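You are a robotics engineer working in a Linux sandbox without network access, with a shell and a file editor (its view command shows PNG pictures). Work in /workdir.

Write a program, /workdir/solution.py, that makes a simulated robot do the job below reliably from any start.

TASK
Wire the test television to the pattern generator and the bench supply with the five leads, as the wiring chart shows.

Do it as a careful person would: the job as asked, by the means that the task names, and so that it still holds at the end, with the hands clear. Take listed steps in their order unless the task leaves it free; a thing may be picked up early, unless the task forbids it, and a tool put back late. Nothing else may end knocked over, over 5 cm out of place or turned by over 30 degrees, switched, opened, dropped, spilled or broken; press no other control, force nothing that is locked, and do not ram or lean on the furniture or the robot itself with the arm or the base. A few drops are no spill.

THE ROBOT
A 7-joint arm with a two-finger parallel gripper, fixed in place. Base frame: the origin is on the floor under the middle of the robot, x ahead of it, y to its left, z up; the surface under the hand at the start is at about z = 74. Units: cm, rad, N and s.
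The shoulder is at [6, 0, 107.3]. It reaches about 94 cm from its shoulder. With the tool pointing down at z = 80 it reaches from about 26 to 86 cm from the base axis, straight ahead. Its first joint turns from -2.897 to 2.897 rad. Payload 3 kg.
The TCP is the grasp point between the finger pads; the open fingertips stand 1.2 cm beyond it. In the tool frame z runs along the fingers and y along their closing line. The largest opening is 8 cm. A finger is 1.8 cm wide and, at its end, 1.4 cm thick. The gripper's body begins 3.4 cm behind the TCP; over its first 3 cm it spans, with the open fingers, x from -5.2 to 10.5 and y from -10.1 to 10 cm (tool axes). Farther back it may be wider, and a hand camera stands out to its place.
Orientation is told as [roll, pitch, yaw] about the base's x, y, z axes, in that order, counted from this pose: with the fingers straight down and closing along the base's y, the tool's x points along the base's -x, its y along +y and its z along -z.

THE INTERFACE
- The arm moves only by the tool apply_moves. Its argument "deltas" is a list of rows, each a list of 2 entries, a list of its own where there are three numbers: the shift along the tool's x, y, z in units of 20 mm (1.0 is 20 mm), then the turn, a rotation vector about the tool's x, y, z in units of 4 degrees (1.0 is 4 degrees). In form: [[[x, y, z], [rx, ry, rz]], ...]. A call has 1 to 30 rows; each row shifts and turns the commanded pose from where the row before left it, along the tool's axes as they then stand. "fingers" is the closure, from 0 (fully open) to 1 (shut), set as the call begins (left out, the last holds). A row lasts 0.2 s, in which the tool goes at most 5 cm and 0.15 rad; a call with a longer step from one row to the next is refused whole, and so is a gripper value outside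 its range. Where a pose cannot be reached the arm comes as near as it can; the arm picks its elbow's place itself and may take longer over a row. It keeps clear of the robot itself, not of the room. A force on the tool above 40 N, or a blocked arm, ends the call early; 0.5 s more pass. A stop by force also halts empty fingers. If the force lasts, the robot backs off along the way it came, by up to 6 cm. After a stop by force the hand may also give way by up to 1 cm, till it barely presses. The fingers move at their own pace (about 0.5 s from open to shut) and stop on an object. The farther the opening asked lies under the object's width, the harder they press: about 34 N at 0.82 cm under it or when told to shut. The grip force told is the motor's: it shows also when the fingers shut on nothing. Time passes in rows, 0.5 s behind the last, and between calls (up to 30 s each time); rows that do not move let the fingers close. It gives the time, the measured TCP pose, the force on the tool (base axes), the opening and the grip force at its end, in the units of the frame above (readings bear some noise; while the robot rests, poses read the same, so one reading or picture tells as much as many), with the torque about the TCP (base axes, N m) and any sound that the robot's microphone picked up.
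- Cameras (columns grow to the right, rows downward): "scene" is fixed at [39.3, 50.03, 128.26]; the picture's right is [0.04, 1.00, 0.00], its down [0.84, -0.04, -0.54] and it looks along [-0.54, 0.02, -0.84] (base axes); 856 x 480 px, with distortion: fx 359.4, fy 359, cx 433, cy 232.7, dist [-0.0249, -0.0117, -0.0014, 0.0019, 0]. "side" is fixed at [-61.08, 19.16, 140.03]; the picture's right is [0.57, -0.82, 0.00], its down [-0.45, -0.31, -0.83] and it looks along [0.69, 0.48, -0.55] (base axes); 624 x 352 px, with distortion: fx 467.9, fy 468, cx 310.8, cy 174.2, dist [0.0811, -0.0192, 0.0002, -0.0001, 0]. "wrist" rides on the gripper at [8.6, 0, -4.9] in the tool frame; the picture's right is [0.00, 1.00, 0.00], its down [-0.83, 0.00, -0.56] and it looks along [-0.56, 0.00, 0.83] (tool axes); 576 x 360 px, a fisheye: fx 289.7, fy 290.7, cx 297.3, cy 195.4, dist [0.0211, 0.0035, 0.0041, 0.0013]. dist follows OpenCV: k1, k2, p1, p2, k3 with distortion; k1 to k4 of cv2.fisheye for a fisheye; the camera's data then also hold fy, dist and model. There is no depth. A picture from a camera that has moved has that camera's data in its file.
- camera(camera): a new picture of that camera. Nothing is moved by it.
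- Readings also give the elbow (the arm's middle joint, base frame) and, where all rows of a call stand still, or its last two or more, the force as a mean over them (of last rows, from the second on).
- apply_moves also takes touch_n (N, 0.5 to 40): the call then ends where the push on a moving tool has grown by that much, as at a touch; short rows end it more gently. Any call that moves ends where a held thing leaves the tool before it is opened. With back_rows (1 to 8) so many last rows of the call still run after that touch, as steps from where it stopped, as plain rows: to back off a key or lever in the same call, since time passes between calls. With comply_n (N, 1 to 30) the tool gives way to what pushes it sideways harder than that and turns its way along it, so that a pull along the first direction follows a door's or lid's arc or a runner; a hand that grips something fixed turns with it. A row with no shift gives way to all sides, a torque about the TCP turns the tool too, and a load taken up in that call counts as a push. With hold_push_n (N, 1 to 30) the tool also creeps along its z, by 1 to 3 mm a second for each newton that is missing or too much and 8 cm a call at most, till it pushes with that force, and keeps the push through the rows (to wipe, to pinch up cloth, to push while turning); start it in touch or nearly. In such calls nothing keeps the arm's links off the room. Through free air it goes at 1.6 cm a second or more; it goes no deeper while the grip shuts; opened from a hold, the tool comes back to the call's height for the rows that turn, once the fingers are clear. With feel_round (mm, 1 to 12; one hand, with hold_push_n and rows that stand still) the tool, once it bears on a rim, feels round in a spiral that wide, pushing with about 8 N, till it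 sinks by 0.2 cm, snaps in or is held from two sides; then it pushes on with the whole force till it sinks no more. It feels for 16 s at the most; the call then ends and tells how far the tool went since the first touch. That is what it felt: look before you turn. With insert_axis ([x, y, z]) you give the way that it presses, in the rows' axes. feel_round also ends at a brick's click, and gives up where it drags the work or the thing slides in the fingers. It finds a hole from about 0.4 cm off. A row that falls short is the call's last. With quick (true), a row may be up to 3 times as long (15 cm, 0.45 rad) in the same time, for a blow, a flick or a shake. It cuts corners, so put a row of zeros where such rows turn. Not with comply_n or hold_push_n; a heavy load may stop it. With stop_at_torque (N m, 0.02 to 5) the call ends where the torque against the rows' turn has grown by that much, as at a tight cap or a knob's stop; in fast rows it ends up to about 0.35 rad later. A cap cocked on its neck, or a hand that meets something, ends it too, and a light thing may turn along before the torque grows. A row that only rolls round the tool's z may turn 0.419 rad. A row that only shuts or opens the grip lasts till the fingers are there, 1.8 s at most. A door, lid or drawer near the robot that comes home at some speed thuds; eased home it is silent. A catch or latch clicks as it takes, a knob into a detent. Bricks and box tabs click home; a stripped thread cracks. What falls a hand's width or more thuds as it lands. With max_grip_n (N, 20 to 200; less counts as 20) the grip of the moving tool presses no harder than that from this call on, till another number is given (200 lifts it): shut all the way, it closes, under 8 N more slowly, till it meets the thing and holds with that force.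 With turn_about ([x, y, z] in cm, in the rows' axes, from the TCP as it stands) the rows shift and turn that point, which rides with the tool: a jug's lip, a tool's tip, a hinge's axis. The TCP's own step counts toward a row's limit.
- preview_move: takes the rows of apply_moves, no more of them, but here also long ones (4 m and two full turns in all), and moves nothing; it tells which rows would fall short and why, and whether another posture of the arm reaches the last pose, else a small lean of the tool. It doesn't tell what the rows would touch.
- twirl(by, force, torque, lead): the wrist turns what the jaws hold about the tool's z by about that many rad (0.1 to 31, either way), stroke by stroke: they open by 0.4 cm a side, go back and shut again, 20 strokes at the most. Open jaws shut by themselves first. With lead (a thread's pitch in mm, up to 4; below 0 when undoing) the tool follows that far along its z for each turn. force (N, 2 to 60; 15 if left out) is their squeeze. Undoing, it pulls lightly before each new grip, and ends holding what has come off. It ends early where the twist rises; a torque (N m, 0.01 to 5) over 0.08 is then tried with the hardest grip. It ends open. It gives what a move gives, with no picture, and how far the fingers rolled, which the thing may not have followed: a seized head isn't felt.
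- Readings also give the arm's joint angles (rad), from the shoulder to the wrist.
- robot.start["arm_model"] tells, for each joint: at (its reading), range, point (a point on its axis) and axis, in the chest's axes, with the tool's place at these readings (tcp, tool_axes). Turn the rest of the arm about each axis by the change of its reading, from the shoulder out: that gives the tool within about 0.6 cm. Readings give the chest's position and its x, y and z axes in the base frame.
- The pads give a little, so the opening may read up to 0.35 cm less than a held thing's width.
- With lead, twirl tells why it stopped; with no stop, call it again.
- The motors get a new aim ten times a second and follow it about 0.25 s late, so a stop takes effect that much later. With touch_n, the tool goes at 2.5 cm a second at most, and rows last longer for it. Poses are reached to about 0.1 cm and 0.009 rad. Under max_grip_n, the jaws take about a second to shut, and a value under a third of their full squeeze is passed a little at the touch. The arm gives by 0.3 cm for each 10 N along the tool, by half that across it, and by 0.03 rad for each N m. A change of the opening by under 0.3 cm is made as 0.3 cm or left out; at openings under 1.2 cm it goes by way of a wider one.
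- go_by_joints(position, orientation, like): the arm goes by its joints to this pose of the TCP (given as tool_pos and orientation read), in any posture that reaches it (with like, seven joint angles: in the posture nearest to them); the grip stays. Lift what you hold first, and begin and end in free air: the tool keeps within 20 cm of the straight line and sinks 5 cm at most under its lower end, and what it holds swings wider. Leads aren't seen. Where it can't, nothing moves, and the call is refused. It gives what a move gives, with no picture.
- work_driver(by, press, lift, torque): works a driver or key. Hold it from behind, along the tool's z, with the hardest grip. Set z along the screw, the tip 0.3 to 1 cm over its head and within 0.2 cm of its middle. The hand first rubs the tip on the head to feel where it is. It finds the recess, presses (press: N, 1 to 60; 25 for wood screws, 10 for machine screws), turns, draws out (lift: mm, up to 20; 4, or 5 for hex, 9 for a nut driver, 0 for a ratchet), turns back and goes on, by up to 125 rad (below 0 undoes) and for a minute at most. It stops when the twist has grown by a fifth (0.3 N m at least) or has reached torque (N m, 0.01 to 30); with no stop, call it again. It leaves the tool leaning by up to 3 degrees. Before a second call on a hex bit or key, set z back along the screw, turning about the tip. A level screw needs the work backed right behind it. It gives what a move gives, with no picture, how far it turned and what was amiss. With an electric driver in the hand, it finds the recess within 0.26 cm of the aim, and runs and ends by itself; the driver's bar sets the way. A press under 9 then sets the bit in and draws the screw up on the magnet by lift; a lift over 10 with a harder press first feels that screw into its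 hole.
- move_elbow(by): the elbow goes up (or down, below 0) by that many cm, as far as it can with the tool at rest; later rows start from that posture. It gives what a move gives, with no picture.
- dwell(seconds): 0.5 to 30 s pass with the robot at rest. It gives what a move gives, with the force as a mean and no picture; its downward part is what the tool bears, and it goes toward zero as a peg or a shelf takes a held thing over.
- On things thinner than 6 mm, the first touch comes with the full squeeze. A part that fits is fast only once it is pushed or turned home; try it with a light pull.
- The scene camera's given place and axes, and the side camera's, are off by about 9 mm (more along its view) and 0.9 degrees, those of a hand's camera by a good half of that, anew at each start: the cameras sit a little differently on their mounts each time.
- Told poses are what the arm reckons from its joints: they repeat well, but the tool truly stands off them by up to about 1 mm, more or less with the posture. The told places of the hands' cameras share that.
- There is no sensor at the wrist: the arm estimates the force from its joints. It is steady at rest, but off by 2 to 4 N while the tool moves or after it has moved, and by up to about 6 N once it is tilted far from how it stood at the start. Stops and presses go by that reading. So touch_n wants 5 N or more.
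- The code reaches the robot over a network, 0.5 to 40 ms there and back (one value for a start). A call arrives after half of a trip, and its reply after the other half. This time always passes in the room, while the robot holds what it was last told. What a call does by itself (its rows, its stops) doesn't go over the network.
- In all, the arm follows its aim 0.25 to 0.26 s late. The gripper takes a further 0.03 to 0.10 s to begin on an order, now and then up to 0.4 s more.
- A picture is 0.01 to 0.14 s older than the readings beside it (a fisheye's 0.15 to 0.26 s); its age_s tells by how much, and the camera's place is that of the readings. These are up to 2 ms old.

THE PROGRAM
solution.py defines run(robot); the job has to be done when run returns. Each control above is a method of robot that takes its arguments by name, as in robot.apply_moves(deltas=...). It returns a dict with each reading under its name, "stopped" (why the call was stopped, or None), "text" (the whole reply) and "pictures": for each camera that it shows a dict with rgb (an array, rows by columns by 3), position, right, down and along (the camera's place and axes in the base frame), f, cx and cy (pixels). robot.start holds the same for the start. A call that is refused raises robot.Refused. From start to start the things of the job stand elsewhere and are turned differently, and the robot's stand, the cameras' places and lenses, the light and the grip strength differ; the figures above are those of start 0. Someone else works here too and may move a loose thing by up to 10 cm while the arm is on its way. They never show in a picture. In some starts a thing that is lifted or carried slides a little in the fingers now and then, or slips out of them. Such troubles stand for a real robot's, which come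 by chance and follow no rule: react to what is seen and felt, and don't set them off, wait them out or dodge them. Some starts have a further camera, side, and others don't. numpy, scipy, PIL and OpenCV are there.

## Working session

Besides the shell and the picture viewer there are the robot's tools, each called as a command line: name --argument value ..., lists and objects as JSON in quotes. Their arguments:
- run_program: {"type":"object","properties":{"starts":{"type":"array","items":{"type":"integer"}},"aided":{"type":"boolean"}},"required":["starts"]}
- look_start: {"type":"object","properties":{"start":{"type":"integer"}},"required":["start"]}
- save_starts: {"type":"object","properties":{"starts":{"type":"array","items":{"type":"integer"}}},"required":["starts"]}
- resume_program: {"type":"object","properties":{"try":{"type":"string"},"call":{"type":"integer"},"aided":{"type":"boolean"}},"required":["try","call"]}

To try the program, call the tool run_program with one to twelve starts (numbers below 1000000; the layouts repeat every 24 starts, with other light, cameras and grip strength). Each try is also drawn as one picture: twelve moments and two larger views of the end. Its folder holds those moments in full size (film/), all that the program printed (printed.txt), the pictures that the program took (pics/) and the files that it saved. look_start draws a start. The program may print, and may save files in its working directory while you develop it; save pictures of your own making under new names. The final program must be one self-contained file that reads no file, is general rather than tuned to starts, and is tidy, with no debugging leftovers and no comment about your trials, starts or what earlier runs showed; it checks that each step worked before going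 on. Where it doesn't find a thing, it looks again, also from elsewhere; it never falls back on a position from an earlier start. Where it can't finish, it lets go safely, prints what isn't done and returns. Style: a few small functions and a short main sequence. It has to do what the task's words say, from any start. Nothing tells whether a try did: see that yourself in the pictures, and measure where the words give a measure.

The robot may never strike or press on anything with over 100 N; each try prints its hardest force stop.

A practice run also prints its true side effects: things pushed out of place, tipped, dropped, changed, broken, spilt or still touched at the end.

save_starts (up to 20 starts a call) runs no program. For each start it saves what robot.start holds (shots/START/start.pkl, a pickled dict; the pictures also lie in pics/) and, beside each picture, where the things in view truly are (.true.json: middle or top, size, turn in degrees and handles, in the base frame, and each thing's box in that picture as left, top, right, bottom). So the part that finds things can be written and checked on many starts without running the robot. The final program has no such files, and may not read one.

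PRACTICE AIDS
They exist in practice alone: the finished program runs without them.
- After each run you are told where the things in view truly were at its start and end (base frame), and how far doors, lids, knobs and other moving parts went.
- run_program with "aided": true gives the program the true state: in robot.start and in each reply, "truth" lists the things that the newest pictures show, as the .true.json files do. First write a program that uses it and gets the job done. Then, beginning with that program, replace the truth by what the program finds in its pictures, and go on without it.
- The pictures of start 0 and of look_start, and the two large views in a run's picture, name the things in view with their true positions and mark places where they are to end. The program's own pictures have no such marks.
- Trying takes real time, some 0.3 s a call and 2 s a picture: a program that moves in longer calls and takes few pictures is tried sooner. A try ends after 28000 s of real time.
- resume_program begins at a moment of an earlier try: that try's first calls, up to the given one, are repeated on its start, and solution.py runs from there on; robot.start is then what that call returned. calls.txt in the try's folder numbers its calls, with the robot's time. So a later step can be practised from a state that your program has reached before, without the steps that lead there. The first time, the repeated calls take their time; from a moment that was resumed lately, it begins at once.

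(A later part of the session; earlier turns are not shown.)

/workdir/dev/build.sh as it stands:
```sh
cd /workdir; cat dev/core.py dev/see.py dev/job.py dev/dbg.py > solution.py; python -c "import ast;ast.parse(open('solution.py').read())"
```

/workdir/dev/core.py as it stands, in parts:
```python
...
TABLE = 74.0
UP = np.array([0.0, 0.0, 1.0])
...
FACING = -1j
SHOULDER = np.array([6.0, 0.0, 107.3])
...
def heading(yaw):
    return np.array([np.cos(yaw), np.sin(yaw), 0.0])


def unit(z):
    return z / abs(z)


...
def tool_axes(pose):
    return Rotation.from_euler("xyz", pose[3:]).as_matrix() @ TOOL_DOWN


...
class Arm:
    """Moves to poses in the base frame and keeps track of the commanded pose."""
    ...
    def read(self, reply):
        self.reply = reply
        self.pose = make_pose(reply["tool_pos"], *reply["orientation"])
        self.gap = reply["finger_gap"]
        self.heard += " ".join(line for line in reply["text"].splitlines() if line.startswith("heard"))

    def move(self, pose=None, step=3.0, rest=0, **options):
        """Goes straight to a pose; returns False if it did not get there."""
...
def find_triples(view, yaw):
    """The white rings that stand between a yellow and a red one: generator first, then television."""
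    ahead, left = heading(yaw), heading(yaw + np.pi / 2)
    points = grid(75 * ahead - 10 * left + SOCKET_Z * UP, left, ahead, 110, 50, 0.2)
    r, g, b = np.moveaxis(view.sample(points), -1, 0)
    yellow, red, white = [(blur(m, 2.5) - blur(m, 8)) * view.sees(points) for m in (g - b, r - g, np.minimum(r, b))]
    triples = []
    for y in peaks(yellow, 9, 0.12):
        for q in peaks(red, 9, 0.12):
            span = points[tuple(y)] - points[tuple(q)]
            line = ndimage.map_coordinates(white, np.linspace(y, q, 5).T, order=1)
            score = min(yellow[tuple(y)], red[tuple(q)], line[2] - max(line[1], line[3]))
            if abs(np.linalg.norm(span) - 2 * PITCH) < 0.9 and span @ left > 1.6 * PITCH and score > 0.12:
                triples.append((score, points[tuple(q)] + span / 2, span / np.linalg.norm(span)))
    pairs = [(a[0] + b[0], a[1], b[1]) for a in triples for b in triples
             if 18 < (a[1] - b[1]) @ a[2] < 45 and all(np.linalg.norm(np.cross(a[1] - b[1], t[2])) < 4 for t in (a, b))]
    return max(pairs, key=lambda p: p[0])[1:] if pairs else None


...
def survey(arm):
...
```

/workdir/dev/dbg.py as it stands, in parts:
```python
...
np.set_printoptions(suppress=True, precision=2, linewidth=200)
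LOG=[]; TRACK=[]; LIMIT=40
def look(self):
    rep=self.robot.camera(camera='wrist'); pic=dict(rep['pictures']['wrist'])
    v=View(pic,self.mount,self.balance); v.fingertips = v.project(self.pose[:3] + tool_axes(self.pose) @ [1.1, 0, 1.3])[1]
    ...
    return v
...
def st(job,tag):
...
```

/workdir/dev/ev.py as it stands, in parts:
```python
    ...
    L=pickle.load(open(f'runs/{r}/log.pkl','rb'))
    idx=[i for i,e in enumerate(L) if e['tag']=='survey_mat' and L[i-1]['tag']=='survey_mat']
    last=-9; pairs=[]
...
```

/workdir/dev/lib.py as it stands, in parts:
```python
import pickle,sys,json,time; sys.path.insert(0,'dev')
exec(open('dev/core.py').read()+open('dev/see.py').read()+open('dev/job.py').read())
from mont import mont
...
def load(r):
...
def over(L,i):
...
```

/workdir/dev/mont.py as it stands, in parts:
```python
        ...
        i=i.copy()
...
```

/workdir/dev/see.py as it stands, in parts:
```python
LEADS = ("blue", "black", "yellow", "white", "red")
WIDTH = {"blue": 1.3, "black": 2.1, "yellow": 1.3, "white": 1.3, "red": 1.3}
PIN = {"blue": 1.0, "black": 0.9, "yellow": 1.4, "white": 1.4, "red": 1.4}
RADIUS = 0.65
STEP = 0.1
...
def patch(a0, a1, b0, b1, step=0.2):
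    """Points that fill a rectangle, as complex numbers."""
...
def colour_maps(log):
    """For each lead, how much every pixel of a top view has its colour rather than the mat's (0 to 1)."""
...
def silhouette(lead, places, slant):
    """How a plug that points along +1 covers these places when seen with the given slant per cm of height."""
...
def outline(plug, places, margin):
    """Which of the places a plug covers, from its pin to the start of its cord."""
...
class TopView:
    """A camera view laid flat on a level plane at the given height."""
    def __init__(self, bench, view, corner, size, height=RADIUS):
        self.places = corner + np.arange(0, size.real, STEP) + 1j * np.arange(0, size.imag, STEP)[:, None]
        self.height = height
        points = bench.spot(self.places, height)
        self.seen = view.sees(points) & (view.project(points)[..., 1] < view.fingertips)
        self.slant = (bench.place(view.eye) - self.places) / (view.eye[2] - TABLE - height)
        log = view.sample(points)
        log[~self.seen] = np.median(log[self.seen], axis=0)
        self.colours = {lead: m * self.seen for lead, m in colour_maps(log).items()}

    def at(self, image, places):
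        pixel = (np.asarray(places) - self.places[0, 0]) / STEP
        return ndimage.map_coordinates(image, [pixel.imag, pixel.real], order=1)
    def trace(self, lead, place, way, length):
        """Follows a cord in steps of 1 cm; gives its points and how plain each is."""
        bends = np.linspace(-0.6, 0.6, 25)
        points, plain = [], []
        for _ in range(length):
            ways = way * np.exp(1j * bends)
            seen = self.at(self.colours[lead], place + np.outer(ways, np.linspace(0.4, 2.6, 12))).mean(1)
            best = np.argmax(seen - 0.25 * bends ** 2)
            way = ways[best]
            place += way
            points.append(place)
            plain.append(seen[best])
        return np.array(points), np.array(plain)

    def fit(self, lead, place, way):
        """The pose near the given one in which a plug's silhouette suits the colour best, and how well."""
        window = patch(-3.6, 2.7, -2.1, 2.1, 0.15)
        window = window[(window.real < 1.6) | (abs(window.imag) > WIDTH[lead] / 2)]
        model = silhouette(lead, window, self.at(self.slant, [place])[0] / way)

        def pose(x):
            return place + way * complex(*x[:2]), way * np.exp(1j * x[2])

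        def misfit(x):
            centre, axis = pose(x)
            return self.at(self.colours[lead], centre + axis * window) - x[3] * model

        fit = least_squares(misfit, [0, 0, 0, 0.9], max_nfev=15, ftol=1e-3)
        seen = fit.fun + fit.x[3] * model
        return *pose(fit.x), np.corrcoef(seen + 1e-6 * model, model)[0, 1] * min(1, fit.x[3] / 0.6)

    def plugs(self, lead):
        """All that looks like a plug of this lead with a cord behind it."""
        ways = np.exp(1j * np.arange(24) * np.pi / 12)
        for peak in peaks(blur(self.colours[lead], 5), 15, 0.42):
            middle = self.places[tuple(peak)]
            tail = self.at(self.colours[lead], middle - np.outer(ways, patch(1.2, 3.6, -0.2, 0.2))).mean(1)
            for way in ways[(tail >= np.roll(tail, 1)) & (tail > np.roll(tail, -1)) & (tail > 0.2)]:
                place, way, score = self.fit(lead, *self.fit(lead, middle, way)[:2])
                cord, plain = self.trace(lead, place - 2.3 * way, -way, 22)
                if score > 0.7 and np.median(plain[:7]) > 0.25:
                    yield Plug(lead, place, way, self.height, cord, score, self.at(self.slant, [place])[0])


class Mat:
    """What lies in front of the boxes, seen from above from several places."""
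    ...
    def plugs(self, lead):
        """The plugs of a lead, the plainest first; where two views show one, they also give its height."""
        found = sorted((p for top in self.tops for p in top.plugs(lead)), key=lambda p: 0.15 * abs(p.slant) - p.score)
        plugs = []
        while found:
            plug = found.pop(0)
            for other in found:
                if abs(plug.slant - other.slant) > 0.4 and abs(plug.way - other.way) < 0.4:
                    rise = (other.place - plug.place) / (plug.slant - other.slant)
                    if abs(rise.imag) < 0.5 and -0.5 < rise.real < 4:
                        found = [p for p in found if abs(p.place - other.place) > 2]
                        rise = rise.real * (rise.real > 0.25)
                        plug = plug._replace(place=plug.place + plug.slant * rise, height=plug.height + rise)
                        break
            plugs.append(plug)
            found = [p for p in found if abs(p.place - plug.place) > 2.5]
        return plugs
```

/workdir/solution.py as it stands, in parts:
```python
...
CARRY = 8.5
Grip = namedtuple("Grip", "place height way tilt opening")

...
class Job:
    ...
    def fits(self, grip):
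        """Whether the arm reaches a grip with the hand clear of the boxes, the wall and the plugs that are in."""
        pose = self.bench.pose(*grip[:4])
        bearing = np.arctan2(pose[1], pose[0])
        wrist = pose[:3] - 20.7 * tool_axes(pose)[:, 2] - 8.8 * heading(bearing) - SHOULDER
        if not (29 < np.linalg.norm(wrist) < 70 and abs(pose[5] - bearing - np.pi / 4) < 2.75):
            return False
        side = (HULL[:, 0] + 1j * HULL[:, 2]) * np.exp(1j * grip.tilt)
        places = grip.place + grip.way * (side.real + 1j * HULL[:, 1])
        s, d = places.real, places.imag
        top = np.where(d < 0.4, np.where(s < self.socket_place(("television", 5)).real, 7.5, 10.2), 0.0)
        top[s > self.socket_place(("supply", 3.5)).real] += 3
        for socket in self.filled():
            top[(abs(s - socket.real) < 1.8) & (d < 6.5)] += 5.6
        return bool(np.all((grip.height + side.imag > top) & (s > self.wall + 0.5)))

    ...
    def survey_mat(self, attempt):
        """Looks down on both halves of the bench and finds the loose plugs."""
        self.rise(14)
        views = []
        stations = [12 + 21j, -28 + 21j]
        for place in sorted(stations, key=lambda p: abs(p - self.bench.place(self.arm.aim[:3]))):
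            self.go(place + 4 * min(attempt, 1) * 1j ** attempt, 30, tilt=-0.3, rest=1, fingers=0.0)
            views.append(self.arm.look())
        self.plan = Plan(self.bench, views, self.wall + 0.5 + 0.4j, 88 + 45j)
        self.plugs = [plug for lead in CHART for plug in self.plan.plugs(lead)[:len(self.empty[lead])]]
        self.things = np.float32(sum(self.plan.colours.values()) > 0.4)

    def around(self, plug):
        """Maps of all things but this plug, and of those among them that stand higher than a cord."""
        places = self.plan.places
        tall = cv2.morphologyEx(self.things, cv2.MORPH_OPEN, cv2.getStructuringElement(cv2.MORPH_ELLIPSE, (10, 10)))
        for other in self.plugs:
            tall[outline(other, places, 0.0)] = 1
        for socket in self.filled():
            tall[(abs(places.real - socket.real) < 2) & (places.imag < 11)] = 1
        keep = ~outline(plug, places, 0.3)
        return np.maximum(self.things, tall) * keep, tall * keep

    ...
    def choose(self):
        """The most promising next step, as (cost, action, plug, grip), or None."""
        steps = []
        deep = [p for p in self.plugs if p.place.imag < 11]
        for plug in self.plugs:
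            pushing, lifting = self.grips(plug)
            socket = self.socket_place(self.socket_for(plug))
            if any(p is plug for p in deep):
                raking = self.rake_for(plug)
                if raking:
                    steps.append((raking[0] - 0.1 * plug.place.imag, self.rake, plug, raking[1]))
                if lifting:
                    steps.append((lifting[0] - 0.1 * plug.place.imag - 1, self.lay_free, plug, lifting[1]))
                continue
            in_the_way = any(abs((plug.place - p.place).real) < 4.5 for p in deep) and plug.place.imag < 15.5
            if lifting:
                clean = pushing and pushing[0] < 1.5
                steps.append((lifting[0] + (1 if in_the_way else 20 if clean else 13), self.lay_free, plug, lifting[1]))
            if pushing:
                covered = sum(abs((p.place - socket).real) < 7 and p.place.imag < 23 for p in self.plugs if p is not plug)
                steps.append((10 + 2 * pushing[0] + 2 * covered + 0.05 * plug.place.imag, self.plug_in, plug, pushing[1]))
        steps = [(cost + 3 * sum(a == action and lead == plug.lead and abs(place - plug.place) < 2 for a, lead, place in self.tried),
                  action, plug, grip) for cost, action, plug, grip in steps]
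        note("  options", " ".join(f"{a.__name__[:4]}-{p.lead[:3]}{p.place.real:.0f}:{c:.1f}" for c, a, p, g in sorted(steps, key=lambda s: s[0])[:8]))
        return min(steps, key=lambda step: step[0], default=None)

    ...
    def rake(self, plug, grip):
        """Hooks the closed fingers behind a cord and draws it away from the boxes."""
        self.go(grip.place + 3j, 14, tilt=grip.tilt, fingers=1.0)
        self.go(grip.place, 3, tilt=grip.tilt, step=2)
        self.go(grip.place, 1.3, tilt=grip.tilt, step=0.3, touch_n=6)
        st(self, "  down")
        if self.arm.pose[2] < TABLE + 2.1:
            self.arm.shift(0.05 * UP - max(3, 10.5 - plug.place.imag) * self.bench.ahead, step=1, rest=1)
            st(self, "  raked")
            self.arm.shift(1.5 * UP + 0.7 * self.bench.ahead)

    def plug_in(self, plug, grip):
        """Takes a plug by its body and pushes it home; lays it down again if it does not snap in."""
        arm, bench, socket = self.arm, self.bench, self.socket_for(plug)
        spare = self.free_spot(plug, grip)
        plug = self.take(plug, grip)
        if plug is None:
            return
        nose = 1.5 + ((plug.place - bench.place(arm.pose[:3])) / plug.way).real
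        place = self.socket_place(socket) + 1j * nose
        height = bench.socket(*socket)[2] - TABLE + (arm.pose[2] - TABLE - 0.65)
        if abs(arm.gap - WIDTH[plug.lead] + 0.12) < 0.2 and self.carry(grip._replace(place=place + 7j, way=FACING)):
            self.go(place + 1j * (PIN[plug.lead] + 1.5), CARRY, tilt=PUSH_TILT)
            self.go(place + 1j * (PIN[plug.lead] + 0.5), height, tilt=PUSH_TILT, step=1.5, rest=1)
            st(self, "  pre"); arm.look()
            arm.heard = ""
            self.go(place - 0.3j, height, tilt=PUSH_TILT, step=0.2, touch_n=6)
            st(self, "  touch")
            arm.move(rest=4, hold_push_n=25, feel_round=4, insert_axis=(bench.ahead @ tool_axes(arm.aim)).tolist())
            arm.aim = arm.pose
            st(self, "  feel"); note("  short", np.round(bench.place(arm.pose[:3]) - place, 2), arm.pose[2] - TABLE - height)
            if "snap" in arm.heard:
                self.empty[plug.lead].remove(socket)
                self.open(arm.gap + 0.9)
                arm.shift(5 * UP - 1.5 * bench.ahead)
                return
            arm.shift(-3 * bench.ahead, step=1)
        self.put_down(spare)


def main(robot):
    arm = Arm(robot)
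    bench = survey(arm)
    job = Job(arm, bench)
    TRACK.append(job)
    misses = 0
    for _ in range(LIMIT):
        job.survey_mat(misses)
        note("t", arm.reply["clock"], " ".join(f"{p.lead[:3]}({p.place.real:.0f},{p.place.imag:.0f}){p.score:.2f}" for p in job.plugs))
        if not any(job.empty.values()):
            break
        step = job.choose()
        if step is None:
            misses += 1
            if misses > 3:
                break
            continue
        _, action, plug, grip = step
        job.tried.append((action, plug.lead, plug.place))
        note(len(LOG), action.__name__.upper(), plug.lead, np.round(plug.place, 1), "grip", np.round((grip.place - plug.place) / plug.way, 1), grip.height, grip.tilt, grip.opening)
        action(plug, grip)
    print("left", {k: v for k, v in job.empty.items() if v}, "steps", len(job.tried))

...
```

View /workdir/v/m.png

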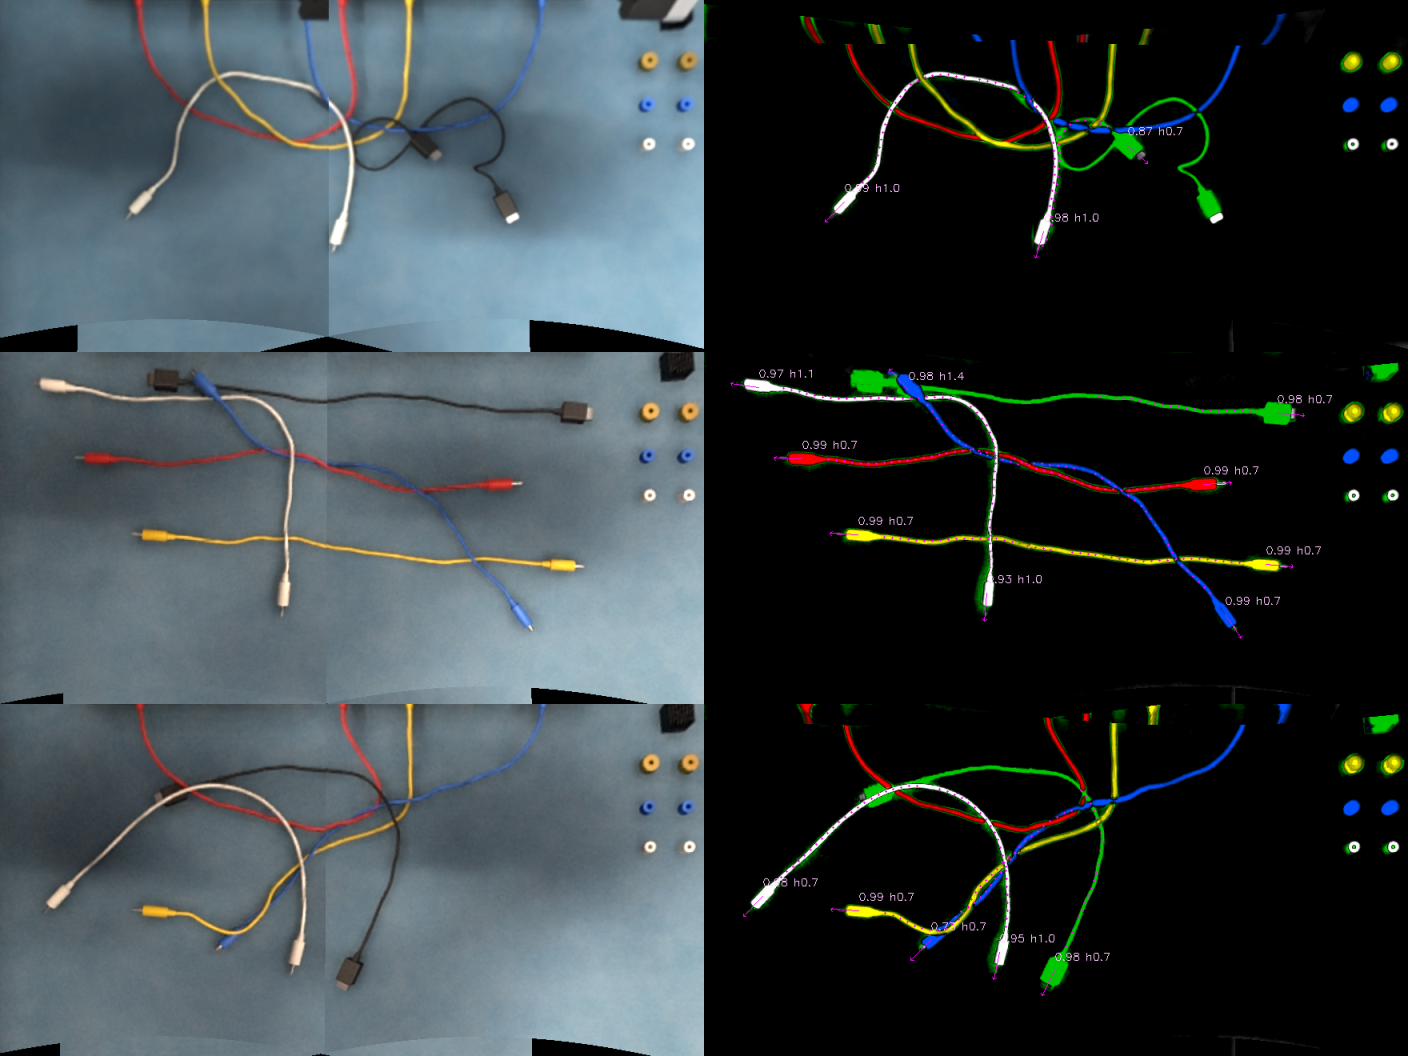

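```bash
cd /workdir && python - <<'EOF'
s=open('dev/see.py').read()
s=s.replace('''        self.colours = {lead: m * self.seen for lead, m in colour_maps(log).items()}
''','''        self.colours = {lead: m * self.seen for lead, m in colour_maps(log).items()}
        bright = sum(m for lead, m in self.colours.items() if lead != "black")
        self.hidden = {lead: np.clip(2 * (bright - m * (lead != "black")) + ~self.seen, 0, 1) for lead, m in self.colours.items()}
''')
s=s.replace('''            seen = self.at(self.colours[lead], place + np.outer(ways, np.linspace(0.4, 2.6, 12))).mean(1)
''','''            ahead = place + np.outer(ways, np.linspace(0.4, 2.6, 12))
            seen = np.maximum(self.at(self.colours[lead], ahead), 0.25 * self.at(self.hidden[lead], ahead)).mean(1)
''')
s=s.replace('''        window = window[(window.real < 1.6) | (abs(window.imag) > WIDTH[lead] / 2)]
        model = silhouette(lead, window, self.at(self.slant, [place])[0] / way)
''','''        window = window[(window.real < 1.6) | (abs(window.imag) > WIDTH[lead] / 2)]
        model = silhouette(lead, window, self.at(self.slant, [place])[0] / way)
        shown = self.at(self.hidden[lead], place + way * window) < 0.5
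        share = model[shown].sum() / model.sum()
        if share < 0.4:
            return place, way, 0.0
        window, model = window[shown], model[shown]
''')
s=s.replace('''* min(1, fit.x[3] / 0.6)
''','''* min(1, fit.x[3] / 0.6, 0.8 + 0.2 * share)
''')
s=s.replace('''                if score > 0.7 and np.median(plain[:7]) > 0.25:
''','''                score -= 0.6 * max(0, 0.35 - np.median(plain[:7]))
                if score > 0.7:
''')
s=s.replace('''            tail = self.at(self.colours[lead], middle - np.outer(ways, patch(1.2, 3.6, -0.2, 0.2))).mean(1)
''','''            tail = self.at(self.colours[lead] + 0.3 * self.hidden[lead], middle - np.outer(ways, patch(1.2, 3.6, -0.2, 0.2))).mean(1)
''')
s=s.replace("rise.real * (rise.real > 0.25)","rise.real * (rise.real > 0.45)")
open('dev/see.py','w').write(s)
EOF
cat > dev/job.py <<'EOF'


CHART = {"blue": (("supply", 0), ("television", 4)),
         "black": (("generator", 3), ("television", 2)),
         "yellow": (("generator", 1), ("television", 1)),
         "white": (("generator", 0), ("television", 0)),
         "red": (("generator", -1), ("television", -1))}
GRIP_TILT, RAKE_TILT = 0.17, 0.35
OVER_AXIS = 1.12
CARRY = 8.5
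Grip = namedtuple("Grip", "place height way tilt opening")
Step = namedtuple("Step", "cost action plug grip")

# The hand's outline: (forward, above the grasp point, half width) of its body, the box on it, and the camera.
HULL = np.array([(f, y, b) for f, b, half in ((1.8, 3.4, 10.1), (-1.8, 3.4, 10.1), (3.2, 5.5, 10.1), (-3.2, 5.5, 10.1),
                                              (5.2, 4.4, 2.2), (-6.5, 3.4, 2.5), (-8.5, 3.6, 2.5), (-10.5, 4.6, 2.5))
                 for y in np.linspace(-half, half, 13)])


def cheapest(steps):
    return min(steps, key=lambda step: step.cost, default=None)


class Job:
    def __init__(self, arm, bench):
        self.arm, self.bench = arm, bench
        self.empty = {lead: list(sockets) for lead, sockets in CHART.items()}
        self.tried = []
        self.wall = -49.0

    def socket_place(self, socket):
        return self.bench.place(self.bench.socket(*socket))

    def filled(self):
        return [self.socket_place(s) for lead in CHART for s in CHART[lead] if s not in self.empty[lead]]

    def go(self, place, height, way=FACING, tilt=0.0, **options):
        return self.arm.move(self.bench.pose(place, height, way, tilt), **options)

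    def rise(self, height):
        self.arm.shift(max(0, TABLE + height - self.arm.aim[2]) * UP)

    def open(self, gap):
        self.arm.move(fingers=float(np.clip(1 - gap / 8, 0, 1)), rest=2)

    def look_down(self, attempt):
        """Looks down on both halves of the bench and finds the loose plugs."""
        self.rise(14)
        views = []
        for place in sorted([12 + 12j, -28 + 12j], key=lambda p: abs(p - self.bench.place(self.arm.aim[:3]))):
            self.go(place + 4 * min(attempt, 1) * 1j ** attempt, 34, tilt=-0.38, rest=1, fingers=0.0)
            views.append(self.arm.look())
        self.mat = Mat(self.bench, views, self.wall + 0.5)
        self.plugs = [plug for lead in CHART for plug in self.mat.plugs(lead)[:len(self.empty[lead])]]

    # What the hand can do where

    def fits(self, grip, also=()):
        """Whether the arm reaches a grip with the hand clear of the boxes, the wall and the plugs that are in."""
        pose = self.bench.pose(*grip[:4])
        bearing = np.arctan2(pose[1], pose[0])
        wrist = pose[:3] - 20.7 * tool_axes(pose)[:, 2] - 8.8 * heading(bearing) - SHOULDER
        if not (29 < np.linalg.norm(wrist) < 70 and abs(pose[5] - bearing - np.pi / 4) < 2.75):
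            return False
        side = (HULL[:, 0] + 1j * HULL[:, 2]) * np.exp(1j * grip.tilt)
        places = grip.place + grip.way * (side.real + 1j * HULL[:, 1])
        s, d = places.real, places.imag
        top = np.where(d < 0.4, np.where(s < self.socket_place(("television", 5)).real, 7.5, 10.2), 0.0)
        top[s > self.socket_place(("supply", 3.5)).real] += 3
        for socket in [*self.filled(), *also]:
            top[(abs(s - socket.real) < 1.8) & (d < 6)] += 5.5
        return bool(np.all((grip.height + side.imag > top) & (s > self.wall + 0.5)))

    def socket_for(self, plug):
        sockets = self.empty[plug.lead]
        mate = [p.place for p in self.plugs if p.lead == plug.lead and p is not plug] + [plug.cord[-1]]
        return sockets[0] if plug.place.real > mate[0].real else sockets[-1]

    def side(self, plug):
        """+1 for the left end of a lead, -1 for the right one."""
        return -1 if self.socket_for(plug)[0] == "television" else 1

    def swung(self, plug, grip, place, way):
        """Where a grip goes when its plug is laid elsewhere; None if the wrist would wind a loop into the cord."""
        spin = way / plug.way
        target = grip._replace(place=place + (grip.place - plug.place) * spin, way=grip.way * spin)
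        turned = self.bench.pose(*target[:4])[5] - self.bench.pose(*grip[:4])[5]
        wanted = np.angle(way * self.side(plug)) - np.angle(plug.way * self.side(plug))
        return target if abs(turned - wanted) < 1 else None

    def around(self, plug):
        """Maps of all things but this plug, and of those among them that stand higher than a cord."""
        places = self.mat.places
        tall = cv2.morphologyEx(self.mat.things, cv2.MORPH_OPEN, cv2.getStructuringElement(cv2.MORPH_ELLIPSE, (11, 11)))
        for other in self.plugs:
            tall[outline(other, places, 0.0)] = 1
        for socket in self.filled():
            tall[(abs(places.real - socket.real) < 1.5) & (places.imag < 10)] = 1
        keep = ~outline(plug, places, 0.35)
        return np.maximum(self.mat.things, tall) * keep, tall * keep

    def area(self, image, place, way, *box):
        return self.mat.at(image, place + way * patch(*box)).sum() * 0.04

    def burden(self, plug):
        """How much other leads lie on a plug, and loose ones on its cord."""
        others = {lead: self.mat.colours[lead] > 0.7 for lead in LEADS if lead != plug.lead}
        on_plug = self.area(np.float32(sum(others.values())), plug.place, plug.way, -2.4, 1.3 + PIN[plug.lead], -0.3, 0.3)
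        cord = np.linspace(plug.cord[:-1], plug.cord[1:], 6).ravel()
        on_cord = sum(self.mat.at(np.float32(m), cord).sum() > 1 for lead, m in others.items() if len(self.empty[lead]) == 2)
        return min(4, 10 * on_plug) + on_cord

    def holds(self, plug, low, tall):
        """The ways to take a plug by its body, with the fingertips just above any cords on the mat."""
        for aside in (0, 0.6, -0.6, 1.2, -1.2, 1.8, -1.8, 2.4, -2.4, 2.9, -2.9):
            opening = min(8, WIDTH[plug.lead] + 0.9 + 2 * abs(aside))
            for along in (-0.3, 0.3, -0.8):
                place, half = plug.place + plug.way * complex(along, aside), opening / 2 + 1.55
                cost = 0.4 * abs(aside) + 0.8 * abs(along + 0.3) + self.area(8 * tall + 0.3 * low, place, plug.way, -1, 1.3, -half, half)
                for way, tilt in ((plug.way, GRIP_TILT), (plug.way, 0), (-plug.way, 0)):
                    grip = Grip(place, plug.height + OVER_AXIS - 0.12 * (tilt == 0), way, tilt, opening)
                    if self.fits(grip):
                        yield cost + 0.2 * (tilt == 0), grip

    def pinches(self, plug, low):
        """The ways to take a plug by the cord just behind it."""
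        for k in range(1, 7):
            along = unit(plug.cord[k - 1] - plug.cord[k + 1])
            mess = sum(self.area(low, plug.cord[k], along * sign, -1.2, 1.2, 0.6, 2.3) for sign in (1, -1))
            for way, tilt in ((along, 0), (-along, 0), (along, 0.26), (-along, 0.26)):
                grip = Grip(plug.cord[k], 1.3 + 0.8 * tilt, way, tilt, 1.4)
                if self.fits(grip):
                    yield 2 + 0.2 * k + tilt + 8 * mess, grip

    def rakes(self, plug, low, tall):
        """The ways to draw a plug away from the boxes by hooking its cord; the opening stands for the stroke."""
        for goal in (8.8, 11.2):
            stroke = goal - plug.place.imag
            if stroke < 1.5:
                continue
            landing = 1.5 * min(3, self.area(tall, plug.place, 1, -3, 3, 0, stroke + 3.5)) + 0.8 * (goal < 10)
            for k in range(1, len(plug.cord) - 1):
                for behind in (1.2, 0.7, 0.2):
                    grip = Grip(plug.cord[k] - 1j * behind, 1.5, FACING, RAKE_TILT, stroke + behind - 0.6)
                    if grip.place.imag > 1.5 and abs((plug.cord[k + 1] - plug.cord[k - 1]).real) > 1.2 and self.fits(grip):
                        mess = self.area(tall + 0.7 * low, grip.place, 1, -1.5, 1.5, behind + 0.6, stroke + 1.5)
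                        mess += 4 * self.area(tall, grip.place, 1, -1.6, 1.6, -1.4, 0.8)
                        yield landing + 0.15 * k + 2 * (1.2 - behind) + 0.6 * mess, grip

    def options(self, plug):
        """The best way to plug in, to move and to rake a plug, each a step or None."""
        low, tall = self.around(plug)
        holds, burden = list(self.holds(plug, low, tall)), self.burden(plug)
        socket = self.socket_place(self.socket_for(plug))
        wiring = cheapest(Step(cost + burden + 3 * (plug.height > 1), self.plug_in, plug, grip) for cost, grip in holds
                          if grip.tilt and self.swung(plug, grip, socket + 8j, FACING))
        moving = cheapest(Step(cost + burden, self.lay_free, plug, grip) for cost, grip in [*holds, *self.pinches(plug, low)])
        raking = cheapest(Step(cost, self.rake, plug, grip) for cost, grip in self.rakes(plug, low, tall))
        return wiring, moving, raking

    def harm(self, plug, other, needed):
        """How much harder it gets to take another plug once this one is in."""
        socket = self.socket_place(self.socket_for(plug))
        if needed is None or not self.fits(needed.grip, [socket]):
            return 12 * (abs(other.place - socket) < 22)
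        return 7 * (-8 < (other.place - socket).real * self.side(plug) < 3 and other.place.imag < 21)

    def choose(self):
        """The most promising next step, or None."""
        options = [self.options(plug) for plug in self.plugs]
        needed = [wiring or raking or moving for wiring, moving, raking in options]
        steps = []
        for plug, (wiring, moving, raking) in zip(self.plugs, options):
            others = [(p, n) for p, n in zip(self.plugs, needed) if p is not plug]
            if wiring:
                steps.append(wiring._replace(cost=wiring.cost + sum(self.harm(plug, p, n) for p, n in others)))
            if raking and not (wiring and wiring.cost < 1.5):
                steps.append(raking._replace(cost=raking.cost + 1))
            if moving:
                stuck = not wiring or wiring.cost > 3
                in_the_way = any(n and (n.cost > 2.5 or n.action != self.plug_in) and abs((p.place - plug.place).real) < 6
                                 and -3 < (plug.place - p.place).imag < 10 for p, n in others)
                harmed = any(self.harm(p, plug, wiring) for p, _ in others)
                steps.append(moving._replace(cost=moving.cost + (4 if stuck or in_the_way else 6 if harmed else 15)))
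        steps = [step._replace(cost=step.cost + 2.5 * self.tried.count(self.label(step))) for step in steps]
        note("  options", " ".join(f"{a.__name__[:4]}-{p.lead[:3]}{p.place.real:.0f}:{c:.1f}" for c, a, p, g in sorted(steps, key=lambda s: s[0])[:8]))
        return cheapest(steps)

    def label(self, step):
        return step.action, self.socket_for(step.plug)

    def free_spot(self, plug, grip):
        """The grip moved to where its plug lies free, out of the way, and without a pull on its cord."""
        low, tall = self.around(plug)
        for point in plug.cord[:12]:
            low[abs(self.mat.places - point) < 0.8] = 0
        side = self.side(plug)
        places = patch(self.wall + 8, 27, 13, 40, 1.0)
        ways = side * np.exp(1j * np.clip(np.angle((places - plug.cord[-1]) * side), -0.6, 0.6))
        cost = 0.15 * abs(places - plug.place) + 0.15 * np.maximum(0, 20 - abs(places - plug.cord[-1]))
        for image, room in ((tall, 4), (low, 1.5)):
            free = ndimage.distance_transform_edt(image == 0) * STEP
            cost += 3 * np.maximum(0, room - self.mat.at(free, places[:, None] + np.outer(ways, [-2, 0, 2.5])).min(1))
        cord = np.linspace(places, plug.cord[-1], 20)
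        for other in self.plugs:
            if other.lead != plug.lead:
                cost += 1.5 * np.maximum(0, 4 - abs(cord - other.place).min(0))
                cost += 3 * (other.place.imag < 11) * (abs((places - other.place).real) < 7) * (places.imag < 17)
        for socket in [s for lead in CHART for s in CHART[lead] if s != self.socket_for(plug)]:
            cost += 0.5 * np.maximum(0, 23 - places.imag) * (abs((places - self.socket_place(socket)).real) < 6)
        for socket in set(CHART[plug.lead]) - set(self.empty[plug.lead]):
            cost += 3 * np.maximum(0, abs(places - self.socket_place(socket) - 7j) - 39)
        for k in np.argsort(cost)[:400]:
            target = self.swung(plug, grip, places[k], ways[k])
            if target and self.fits(target) and self.fits(Grip(places[k], RADIUS + OVER_AXIS, ways[k], GRIP_TILT, 0)):
                return target._replace(height=min(target.height, RADIUS + OVER_AXIS))
        return None

    # Actions

    def check_plug(self, plug):
        """Looks at a plug from close by; gives it as it lies now, or None if it is not there."""
        corner = complex(plug.place.real - 8, max(0.4, plug.place.imag - 8))
        near = TopView(self.bench, self.arm.look(), corner, 16 + 16j, plug.height)
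        place, way, score = near.fit(plug.lead, *near.fit(plug.lead, plug.place, plug.way)[:2])
        shift = (place - plug.place) / plug.way
        note("  close", np.round(shift, 2), np.degrees(np.angle(way / plug.way)), score)
        if score < 0.6 or abs(shift) > 1.5:
            return None
        return plug._replace(place=place, way=way) if abs(shift) > 0.5 and score > 0.9 else plug

    def take(self, plug, grip):
        """Closes the fingers on a plug or its cord; gives the plug as last seen, or None if it is not held."""
        arm, by_body = self.arm, grip.opening > 1.5
        self.go(grip.place, 16, grip.way, grip.tilt, fingers=1 - grip.opening / 8)
        if not self.go(grip.place, CARRY, grip.way, grip.tilt, rest=1):
            return None
        if by_body:
            seen = self.check_plug(plug)
            if seen is None and self.tried.count(self.tried[-1]) % 2:
                return None
            grip, plug = (self.swung(plug, grip, seen.place, seen.way) or grip, seen) if seen else (grip, plug)
        self.go(grip.place, grip.height + 1.5, grip.way, grip.tilt, step=2)
        self.go(*grip[:4], step=0.35, touch_n=6)
        st(self, "  down")
        if arm.pose[2] > TABLE + grip.height + 0.3:
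            return None
        arm.move(fingers=1.0, rest=4)
        st(self, "  shut")
        if not (0.9 < arm.gap < 2.4 if by_body else 0.1 < arm.gap < 0.5):
            self.open(grip.opening)
            return None
        self.held = arm.gap
        return plug

    def carry(self, plug, grip, target):
        """Draws a held plug from under what may lie on it and brings it over the target; False if that failed."""
        back = grip._replace(place=self.bench.place(self.arm.aim[:3]) - 2 * plug.way, height=grip.height + 0.8)
        if self.fits(back):
            self.go(*back[:4], step=1.2)
        self.rise(CARRY)
        arrived = self.go(target.place, CARRY, target.way, target.tilt, step=2.5)
        st(self, "  carried")
        return arrived and self.arm.gap > self.held - 0.25

    def put_down(self):
        """Lowers what is still held to the mat and lets it go."""
        if self.arm.gap > 0.1:
            self.arm.shift((TABLE + 3 - self.arm.aim[2]) * UP, step=1.5)
            self.arm.shift((TABLE + 1.8 - self.arm.aim[2]) * UP, step=0.4, touch_n=6)
        self.open(self.arm.gap + 1.2)

    def lay_free(self, plug, grip):
        target = self.free_spot(plug, grip)
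        if target and self.take(plug, grip):
            note("  target", np.round(target.place, 1), np.degrees(np.angle(target.way)))
            self.carry(plug, grip, target)
            self.put_down()

    def rake(self, plug, grip):
        """Hooks the closed fingers behind a cord and draws it away from the boxes."""
        self.go(grip.place + 3j, 14, tilt=grip.tilt, fingers=1.0)
        self.go(grip.place, 3, tilt=grip.tilt, step=2)
        self.go(grip.place, 1.3, tilt=grip.tilt, step=0.3, touch_n=6)
        st(self, "  down")
        if self.arm.pose[2] < TABLE + 2.1:
            self.arm.shift(0.05 * UP - grip.opening * self.bench.ahead, step=1, rest=1)
            st(self, "  raked")
            self.arm.shift(1.5 * UP + 0.7 * self.bench.ahead)

    def push_home(self, place, height, pin):
        """Pushes the held plug into the socket before it; True if it snapped in."""
        arm, ahead = self.arm, self.bench.ahead
        self.go(place + 1j * (pin + 1.5), CARRY, tilt=GRIP_TILT)
        ready = self.go(place + 1j * (pin + 0.5), height, tilt=GRIP_TILT, step=1.5, rest=1)
        st(self, "  pre"); arm.look()
        if not ready or arm.gap < self.held - 0.25:
            return False
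        arm.heard = ""
        self.go(place - 0.3j, height, tilt=GRIP_TILT, step=0.2, touch_n=6)
        st(self, "  touch")
        arm.move(rest=4, hold_push_n=28, feel_round=4, insert_axis=(ahead @ tool_axes(arm.aim)).tolist())
        arm.aim = arm.pose
        st(self, "  feel"); note("  short", np.round(self.bench.place(arm.pose[:3]) - place, 2), arm.pose[2] - TABLE - height)
        if "snap" not in arm.heard and (self.bench.place(arm.pose[:3]) - place).imag < 0.7:
            arm.shift(1.2 * ahead, step=0.1, touch_n=30)
            st(self, "  more"); note("  short", np.round(self.bench.place(arm.pose[:3]) - place, 2), arm.pose[2] - TABLE - height)
        return "snap" in arm.heard

    def plug_in(self, plug, grip):
        """Takes a plug by its body and pushes it home; lays it down again if it does not snap in."""
        arm, bench, socket = self.arm, self.bench, self.socket_for(plug)
        spare = self.free_spot(plug, grip) or grip
        plug = self.take(plug, grip)
        if plug is None:
            return
        place = self.socket_place(socket) + 1j * (1.5 + ((plug.place - bench.place(arm.pose[:3])) / plug.way).real)
        height = bench.socket(*socket)[2] - TABLE + (arm.pose[2] - TABLE - plug.height)
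        if abs(arm.gap - WIDTH[plug.lead] + 0.12) < 0.2 and self.carry(plug, grip, grip._replace(place=place + 7j, way=FACING)):
            if self.push_home(place, height, PIN[plug.lead]):
                self.empty[plug.lead].remove(socket)
                self.open(arm.gap + 0.9)
                arm.shift(5 * UP - 1.5 * bench.ahead)
                return
            arm.shift(-3 * bench.ahead, step=1)
        if arm.gap > 0.1:
            self.rise(CARRY)
            self.go(spare.place, CARRY, spare.way, spare.tilt, step=2.5)
        self.put_down()


def main(robot):
    arm = Arm(robot)
    bench = survey(arm)
    job = Job(arm, bench)
    TRACK.append(job)
    misses = 0
    for _ in range(LIMIT):
        job.look_down(misses)
        note("t", arm.reply["clock"], " ".join(f"{p.lead[:3]}({p.place.real:.0f},{p.place.imag:.0f}){p.score:.2f}" for p in job.plugs))
        if not any(job.empty.values()):
            break
        step = job.choose()
        if step is None:
            misses += 1
            if misses > 3:
                break
            continue
        _, action, plug, grip = step
        job.tried.append(job.label(step))
        note(len(LOG), action.__name__.upper(), plug.lead, np.round(plug.place, 1), "grip", np.round((grip.place - plug.place) / plug.way, 1), grip.height, grip.tilt, grip.opening)
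        action(plug, grip)
    print("left", {k: v for k, v in job.empty.items() if v}, "steps", len(job.tried))
EOF
sed -i 's/LIMIT=40/LIMIT=26/' dev/dbg.py; sed -i "s/'survey_mat'/'look_down'/g" dev/ev.py
cat > dev/ch.py <<'EOF'
# replay the planner's choice on a logged overview
exec(open('dev/lib.py').read())
def note(*a): print(*a)
for arg in sys.argv[1:]:
    r,idx=arg.split(':'); L=pickle.load(open(f'runs/{r}/log.pkl','rb'))
    for i in eval(idx+','):
        t=time.time(); b,vs,mat=over(L,i-1); job=Job(None,b); job.empty=L[i-1]['empty']; job.mat=mat
        job.plugs=[p for l in CHART for p in mat.plugs(l)[:len(job.empty[l])]]; t1=time.time()
        s=job.choose(); t2=time.time()
        if s:
            f=job.free_spot(s.plug,s.grip); print(r,i,s.action.__name__,s.plug.lead,np.round(s.plug.place,1),np.round(s.grip.place,1),round(s.grip.opening,1),'spot',f and np.round(f.place,1),'t %.1f %.1f %.1f'%(t1-t,t2-t1,time.time()-t2))
EOF
python dev/ch.py 008_start5:11 008_start15:11 008_start22:11
```

```text
  options plug-blu-33:0.2 plug-whi10:0.8 plug-red19:3.0 lay_-blu-33:4.2 lay_-blu18:4.9 rake-bla-31:5.2 rake-bla20:6.4 lay_-whi10:6.8
008_start5 11 plug_in blue (-32.6+12.5j) (-32.3+12.5j) 2.2 spot (-37.7+13j) t 0.9 0.5 0.1
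  options plug-blu-28:0.0 rake-whi-33:1.7 plug-red15:2.7 plug-whi18:3.2 lay_-blu-28:4.0 lay_-whi18:4.2 lay_-red-36:4.3 lay_-blu23:5.0
008_start15 11 plug_in blue (-27.9+14.2j) (-27.6+14.2j) 2.2 spot (-40.7+14j) t 0.7 0.5 0.1
  options plug-yel22:0.3 rake-whi-40:2.0 rake-bla23:2.5 rake-blu-23:2.7 plug-whi11:3.8 rake-bla-28:3.9 plug-red14:4.1 lay_-red-36:4.1
008_start22 11 plug_in yellow (21.7+27j) (21.4+27j) 2.2 spot (21.7+27j) t 0.9 0.5 0.1
```

```bash
cd /workdir && sh dev/build.sh
```

```text
(no output)
```

run_program --starts '[5,15,22,8]' --aided true

```text
start 5: the program ran to its end; ended at 555 s after 334 calls; force stops 0; side effects: none; picture: runs/009_start5/film.png
truly, at the start (base frame, cm): blue power lead middle [60.5, -16.2, 74.3]; blue power plug middle [60.4, 9.3, 74.6], turned 0.0 degrees; blue power plug middle [60.8, -41.7, 74.6], turned -180.0 degrees; black digital lead middle [68.3, -14.3, 74.3]; black digital plug middle [69.1, 11.1, 74.6], turned -1.0 degrees; black digital plug middle [66.0, -39.7, 74.7], turned 169.0 degrees; yellow video lead middle [50.1, -7.3, 74.3]; yellow video plug middle [49.4, 18.4, 74.6], turned 1.0 degrees; yellow video plug middle [50.8, -33.0, 74.6], turned -179.0 degrees; white audio lead middle [66.0, -24.2, 74.3]; white audio plug middle [63.8, 1.3, 74.6], turned -1.0 degrees; white audio plug middle [71.9, -49.2, 74.6], turned -169.0 degrees; red audio lead middle [55.6, -15.3, 74.3]; red audio plug middle [57.1, 10.4, 74.6], turned -3.0 degrees; red audio plug middle [54.3, -40.9, 74.6], turned 177.0 degrees
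truly, at the end (base frame, cm): blue power lead middle [58.5, -10.3, 75.3]; blue power plug middle [66.5, 5.9, 74.7], turned -67.0 degrees; blue power plug middle [71.7, -21.4, 78.5], turned -90.0 degrees; black digital lead middle [60.9, -14.9, 76.1]; black digital plug middle [71.6, 1.9, 78.5], turned -89.0 degrees; black digital plug middle [71.7, -28.8, 78.5], turned -90.0 degrees; yellow video lead middle [60.1, -18.5, 76.0]; yellow video plug middle [71.9, -5.5, 78.5], turned -90.0 degrees; yellow video plug middle [71.9, -32.5, 78.5], turned -90.0 degrees; white audio lead middle [60.6, -21.1, 75.9]; white audio plug middle [71.9, -9.2, 78.5], turned -90.0 degrees; white audio plug middle [71.9, -36.2, 78.5], turned -89.0 degrees; red audio lead middle [60.4, -25.2, 76.4]; red audio plug middle [71.9, -12.9, 78.5], turned -90.0 degrees; red audio plug middle [71.9, -39.9, 78.5], turned -90.0 degrees
left {} steps 17

start 15: the program ran to its end; ended at 663 s after 397 calls; force stops 1, the hardest at 40 N; side effects: hk yellow lead is still touched; picture: runs/009_start15/film.png
truly, at the start (base frame, cm): blue power lead middle [58.4, -11.7, 74.3]; blue power plug middle [58.1, 13.8, 74.6], turned 1.0 degrees; blue power plug middle [59.0, -37.1, 74.6], turned -179.0 degrees; black digital lead middle [67.7, -17.5, 74.3]; black digital plug middle [68.1, 7.9, 74.6], turned -1.0 degrees; black digital plug middle [67.3, -43.0, 74.6], turned 179.0 degrees; yellow video lead middle [48.0, -12.0, 74.3]; yellow video plug middle [45.4, 13.5, 74.6], turned 6.0 degrees; yellow video plug middle [50.5, -37.6, 74.6], turned -174.0 degrees; white audio lead middle [63.4, -17.0, 74.3]; white audio plug middle [63.3, 8.7, 74.6], turned 0.0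 degrees; white audio plug middle [63.7, -42.7, 74.6], turned -180.0 degrees; red audio lead middle [55.1, -20.0, 74.3]; red audio plug middle [56.6, 5.7, 74.6], turned -3.0 degrees; red audio plug middle [53.8, -45.7, 74.6], turned 177.0 degrees
truly, at the end (base frame, cm): blue power lead middle [60.9, -6.2, 76.0]; blue power plug middle [71.7, 9.4, 78.5], turned -90.0 degrees; blue power plug middle [71.7, -21.4, 78.5], turned -90.0 degrees; black digital lead middle [61.2, -15.0, 75.9]; black digital plug middle [71.6, 1.8, 78.5], turned -88.0 degrees; black digital plug middle [71.6, -28.8, 78.5], turned -89.0 degrees; yellow video lead middle [60.0, -18.5, 76.1]; yellow video plug middle [71.8, -5.5, 78.5], turned -89.0 degrees; yellow video plug middle [71.9, -32.5, 78.5], turned -90.0 degrees; white audio lead middle [60.6, -20.8, 75.8]; white audio plug middle [71.2, -9.1, 78.4], turned -93.0 degrees; white audio plug middle [71.9, -36.2, 78.5], turned -90.0 degrees; red audio lead middle [60.1, -25.7, 76.0]; red audio plug middle [71.9, -12.9, 78.5], turned -90.0 degrees; red audio plug middle [71.9, -39.9, 78.5], turned -90.0 degrees; blue bush middle [59.7, 23.1, 74.5], turned 90.0 degrees
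left {'white': [('generator', 0)]} steps 26

start 22: the program ran to its end; ended at 1032 s after 547 calls; force stops 0; side effects: none; picture: runs/009_start22/film.png
truly, at the start (base frame, cm): blue power lead middle [59.6, -5.6, 74.4]; blue power plug middle [57.8, 19.6, 74.6], turned 1.0 degrees; blue power plug middle [68.5, -27.6, 75.3], turned -132.0 degrees; black digital lead middle [67.0, -6.5, 74.3]; black digital plug middle [65.0, 18.8, 74.6], turned 5.0 degrees; black digital plug middle [69.1, -31.9, 74.7], turned -176.0 degrees; yellow video lead middle [48.0, -8.0, 74.3]; yellow video plug middle [46.1, 17.6, 74.6], turned 4.0 degrees; yellow video plug middle [49.9, -33.6, 74.6], turned -176.0 degrees; white audio lead middle [65.7, -18.9, 74.3]; white audio plug middle [63.4, 6.7, 74.6], turned 5.0 degrees; white audio plug middle [68.3, -44.5, 74.6], turned -175.0 degrees; red audio lead middle [58.1, -15.4, 74.4]; red audio plug middle [56.2, 9.9, 74.6], turned -2.0 degrees; red audio plug middle [59.5, -40.7, 74.6], turned -177.0 degrees
truly, at the end (base frame, cm): blue power lead middle [61.7, -2.6, 77.1]; blue power plug middle [71.7, 14.3, 78.5], turned -89.0 degrees; blue power plug middle [71.7, -16.3, 78.5], turned -95.0 degrees; black digital lead middle [57.7, -5.5, 75.4]; black digital plug middle [71.6, 6.9, 78.5], turned -90.0 degrees; black digital plug middle [46.2, -25.6, 75.1], turned 138.0 degrees; yellow video lead middle [65.4, -13.8, 77.8]; yellow video plug middle [71.9, -0.5, 78.5], turned -90.0 degrees; yellow video plug middle [71.9, -27.5, 78.5], turned -90.0 degrees; white audio lead middle [59.9, -17.9, 76.2]; white audio plug middle [71.9, -4.2, 78.5], turned 90.0 degrees; white audio plug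 middle [71.9, -31.2, 78.5], turned 90.0 degrees; red audio lead middle [60.5, -19.7, 76.0]; red audio plug middle [71.9, -7.9, 78.5], turned -90.0 degrees; red audio plug middle [71.9, -34.9, 78.5], turned -90.0 degrees
left {'black': [('television', 2)]} steps 26

start 8: the program ran to its end; ended at 608 s after 360 calls; force stops 3, the hardest at 40 N; side effects: none; picture: runs/009_start8/film.png
truly, at the start (base frame, cm): blue power lead middle [59.5, -0.5, 74.3]; blue power plug middle [61.1, 24.9, 74.6], turned -3.0 degrees; blue power plug middle [58.1, -25.9, 74.6], turned 177.0 degrees; black digital lead middle [65.6, -7.2, 74.3]; black digital plug middle [64.1, 17.9, 74.6], turned -6.0 degrees; black digital plug middle [67.6, -32.4, 74.6], turned -175.0 degrees; yellow video lead middle [50.4, 5.5, 74.3]; yellow video plug middle [51.2, 31.1, 74.6], turned -2.0 degrees; yellow video plug middle [49.7, -20.2, 74.7], turned 178.0 degrees; white audio lead middle [65.8, 3.0, 74.4]; white audio plug middle [68.2, 28.0, 74.6], turned 5.0 degrees; white audio plug middle [64.7, -21.3, 74.6], turned -160.0 degrees; red audio lead middle [50.9, -4.3, 74.3]; red audio plug middle [55.0, 21.1, 74.6], turned -9.0 degrees; red audio plug middle [47.2, -29.7, 74.6], turned 172.0 degrees; white spacer middle [54.7, 33.1, 74.6], turned 90.0 degrees
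truly, at the end (base frame, cm): blue power lead middle [65.9, 5.3, 79.8]; blue power plug middle [71.7, 19.3, 78.6], turned -88.0 degrees; blue power plug middle [71.7, -11.4, 78.5], turned -90.0 degrees; black digital lead middle [62.0, -3.9, 75.8]; black digital plug middle [71.6, 11.8, 78.5], turned -87.0 degrees; black digital plug middle [71.6, -18.8, 78.5], turned -90.0 degrees; yellow video lead middle [60.2, -8.4, 76.1]; yellow video plug middle [71.9, 4.5, 78.5], turned -90.0 degrees; yellow video plug middle [71.9, -22.5, 78.5], turned -90.0 degrees; white audio lead middle [61.0, -11.3, 75.7]; white audio plug middle [71.9, 0.8, 78.5], turned -90.0 degrees; white audio plug middle [71.9, -26.2, 78.5], turned -90.0 degrees; red audio lead middle [60.4, -15.4, 76.0]; red audio plug middle [71.9, -2.9, 78.5], turned -90.0 degrees; red audio plug middle [71.9, -29.9, 78.5], turned -90.0 degrees
left {} steps 18
```

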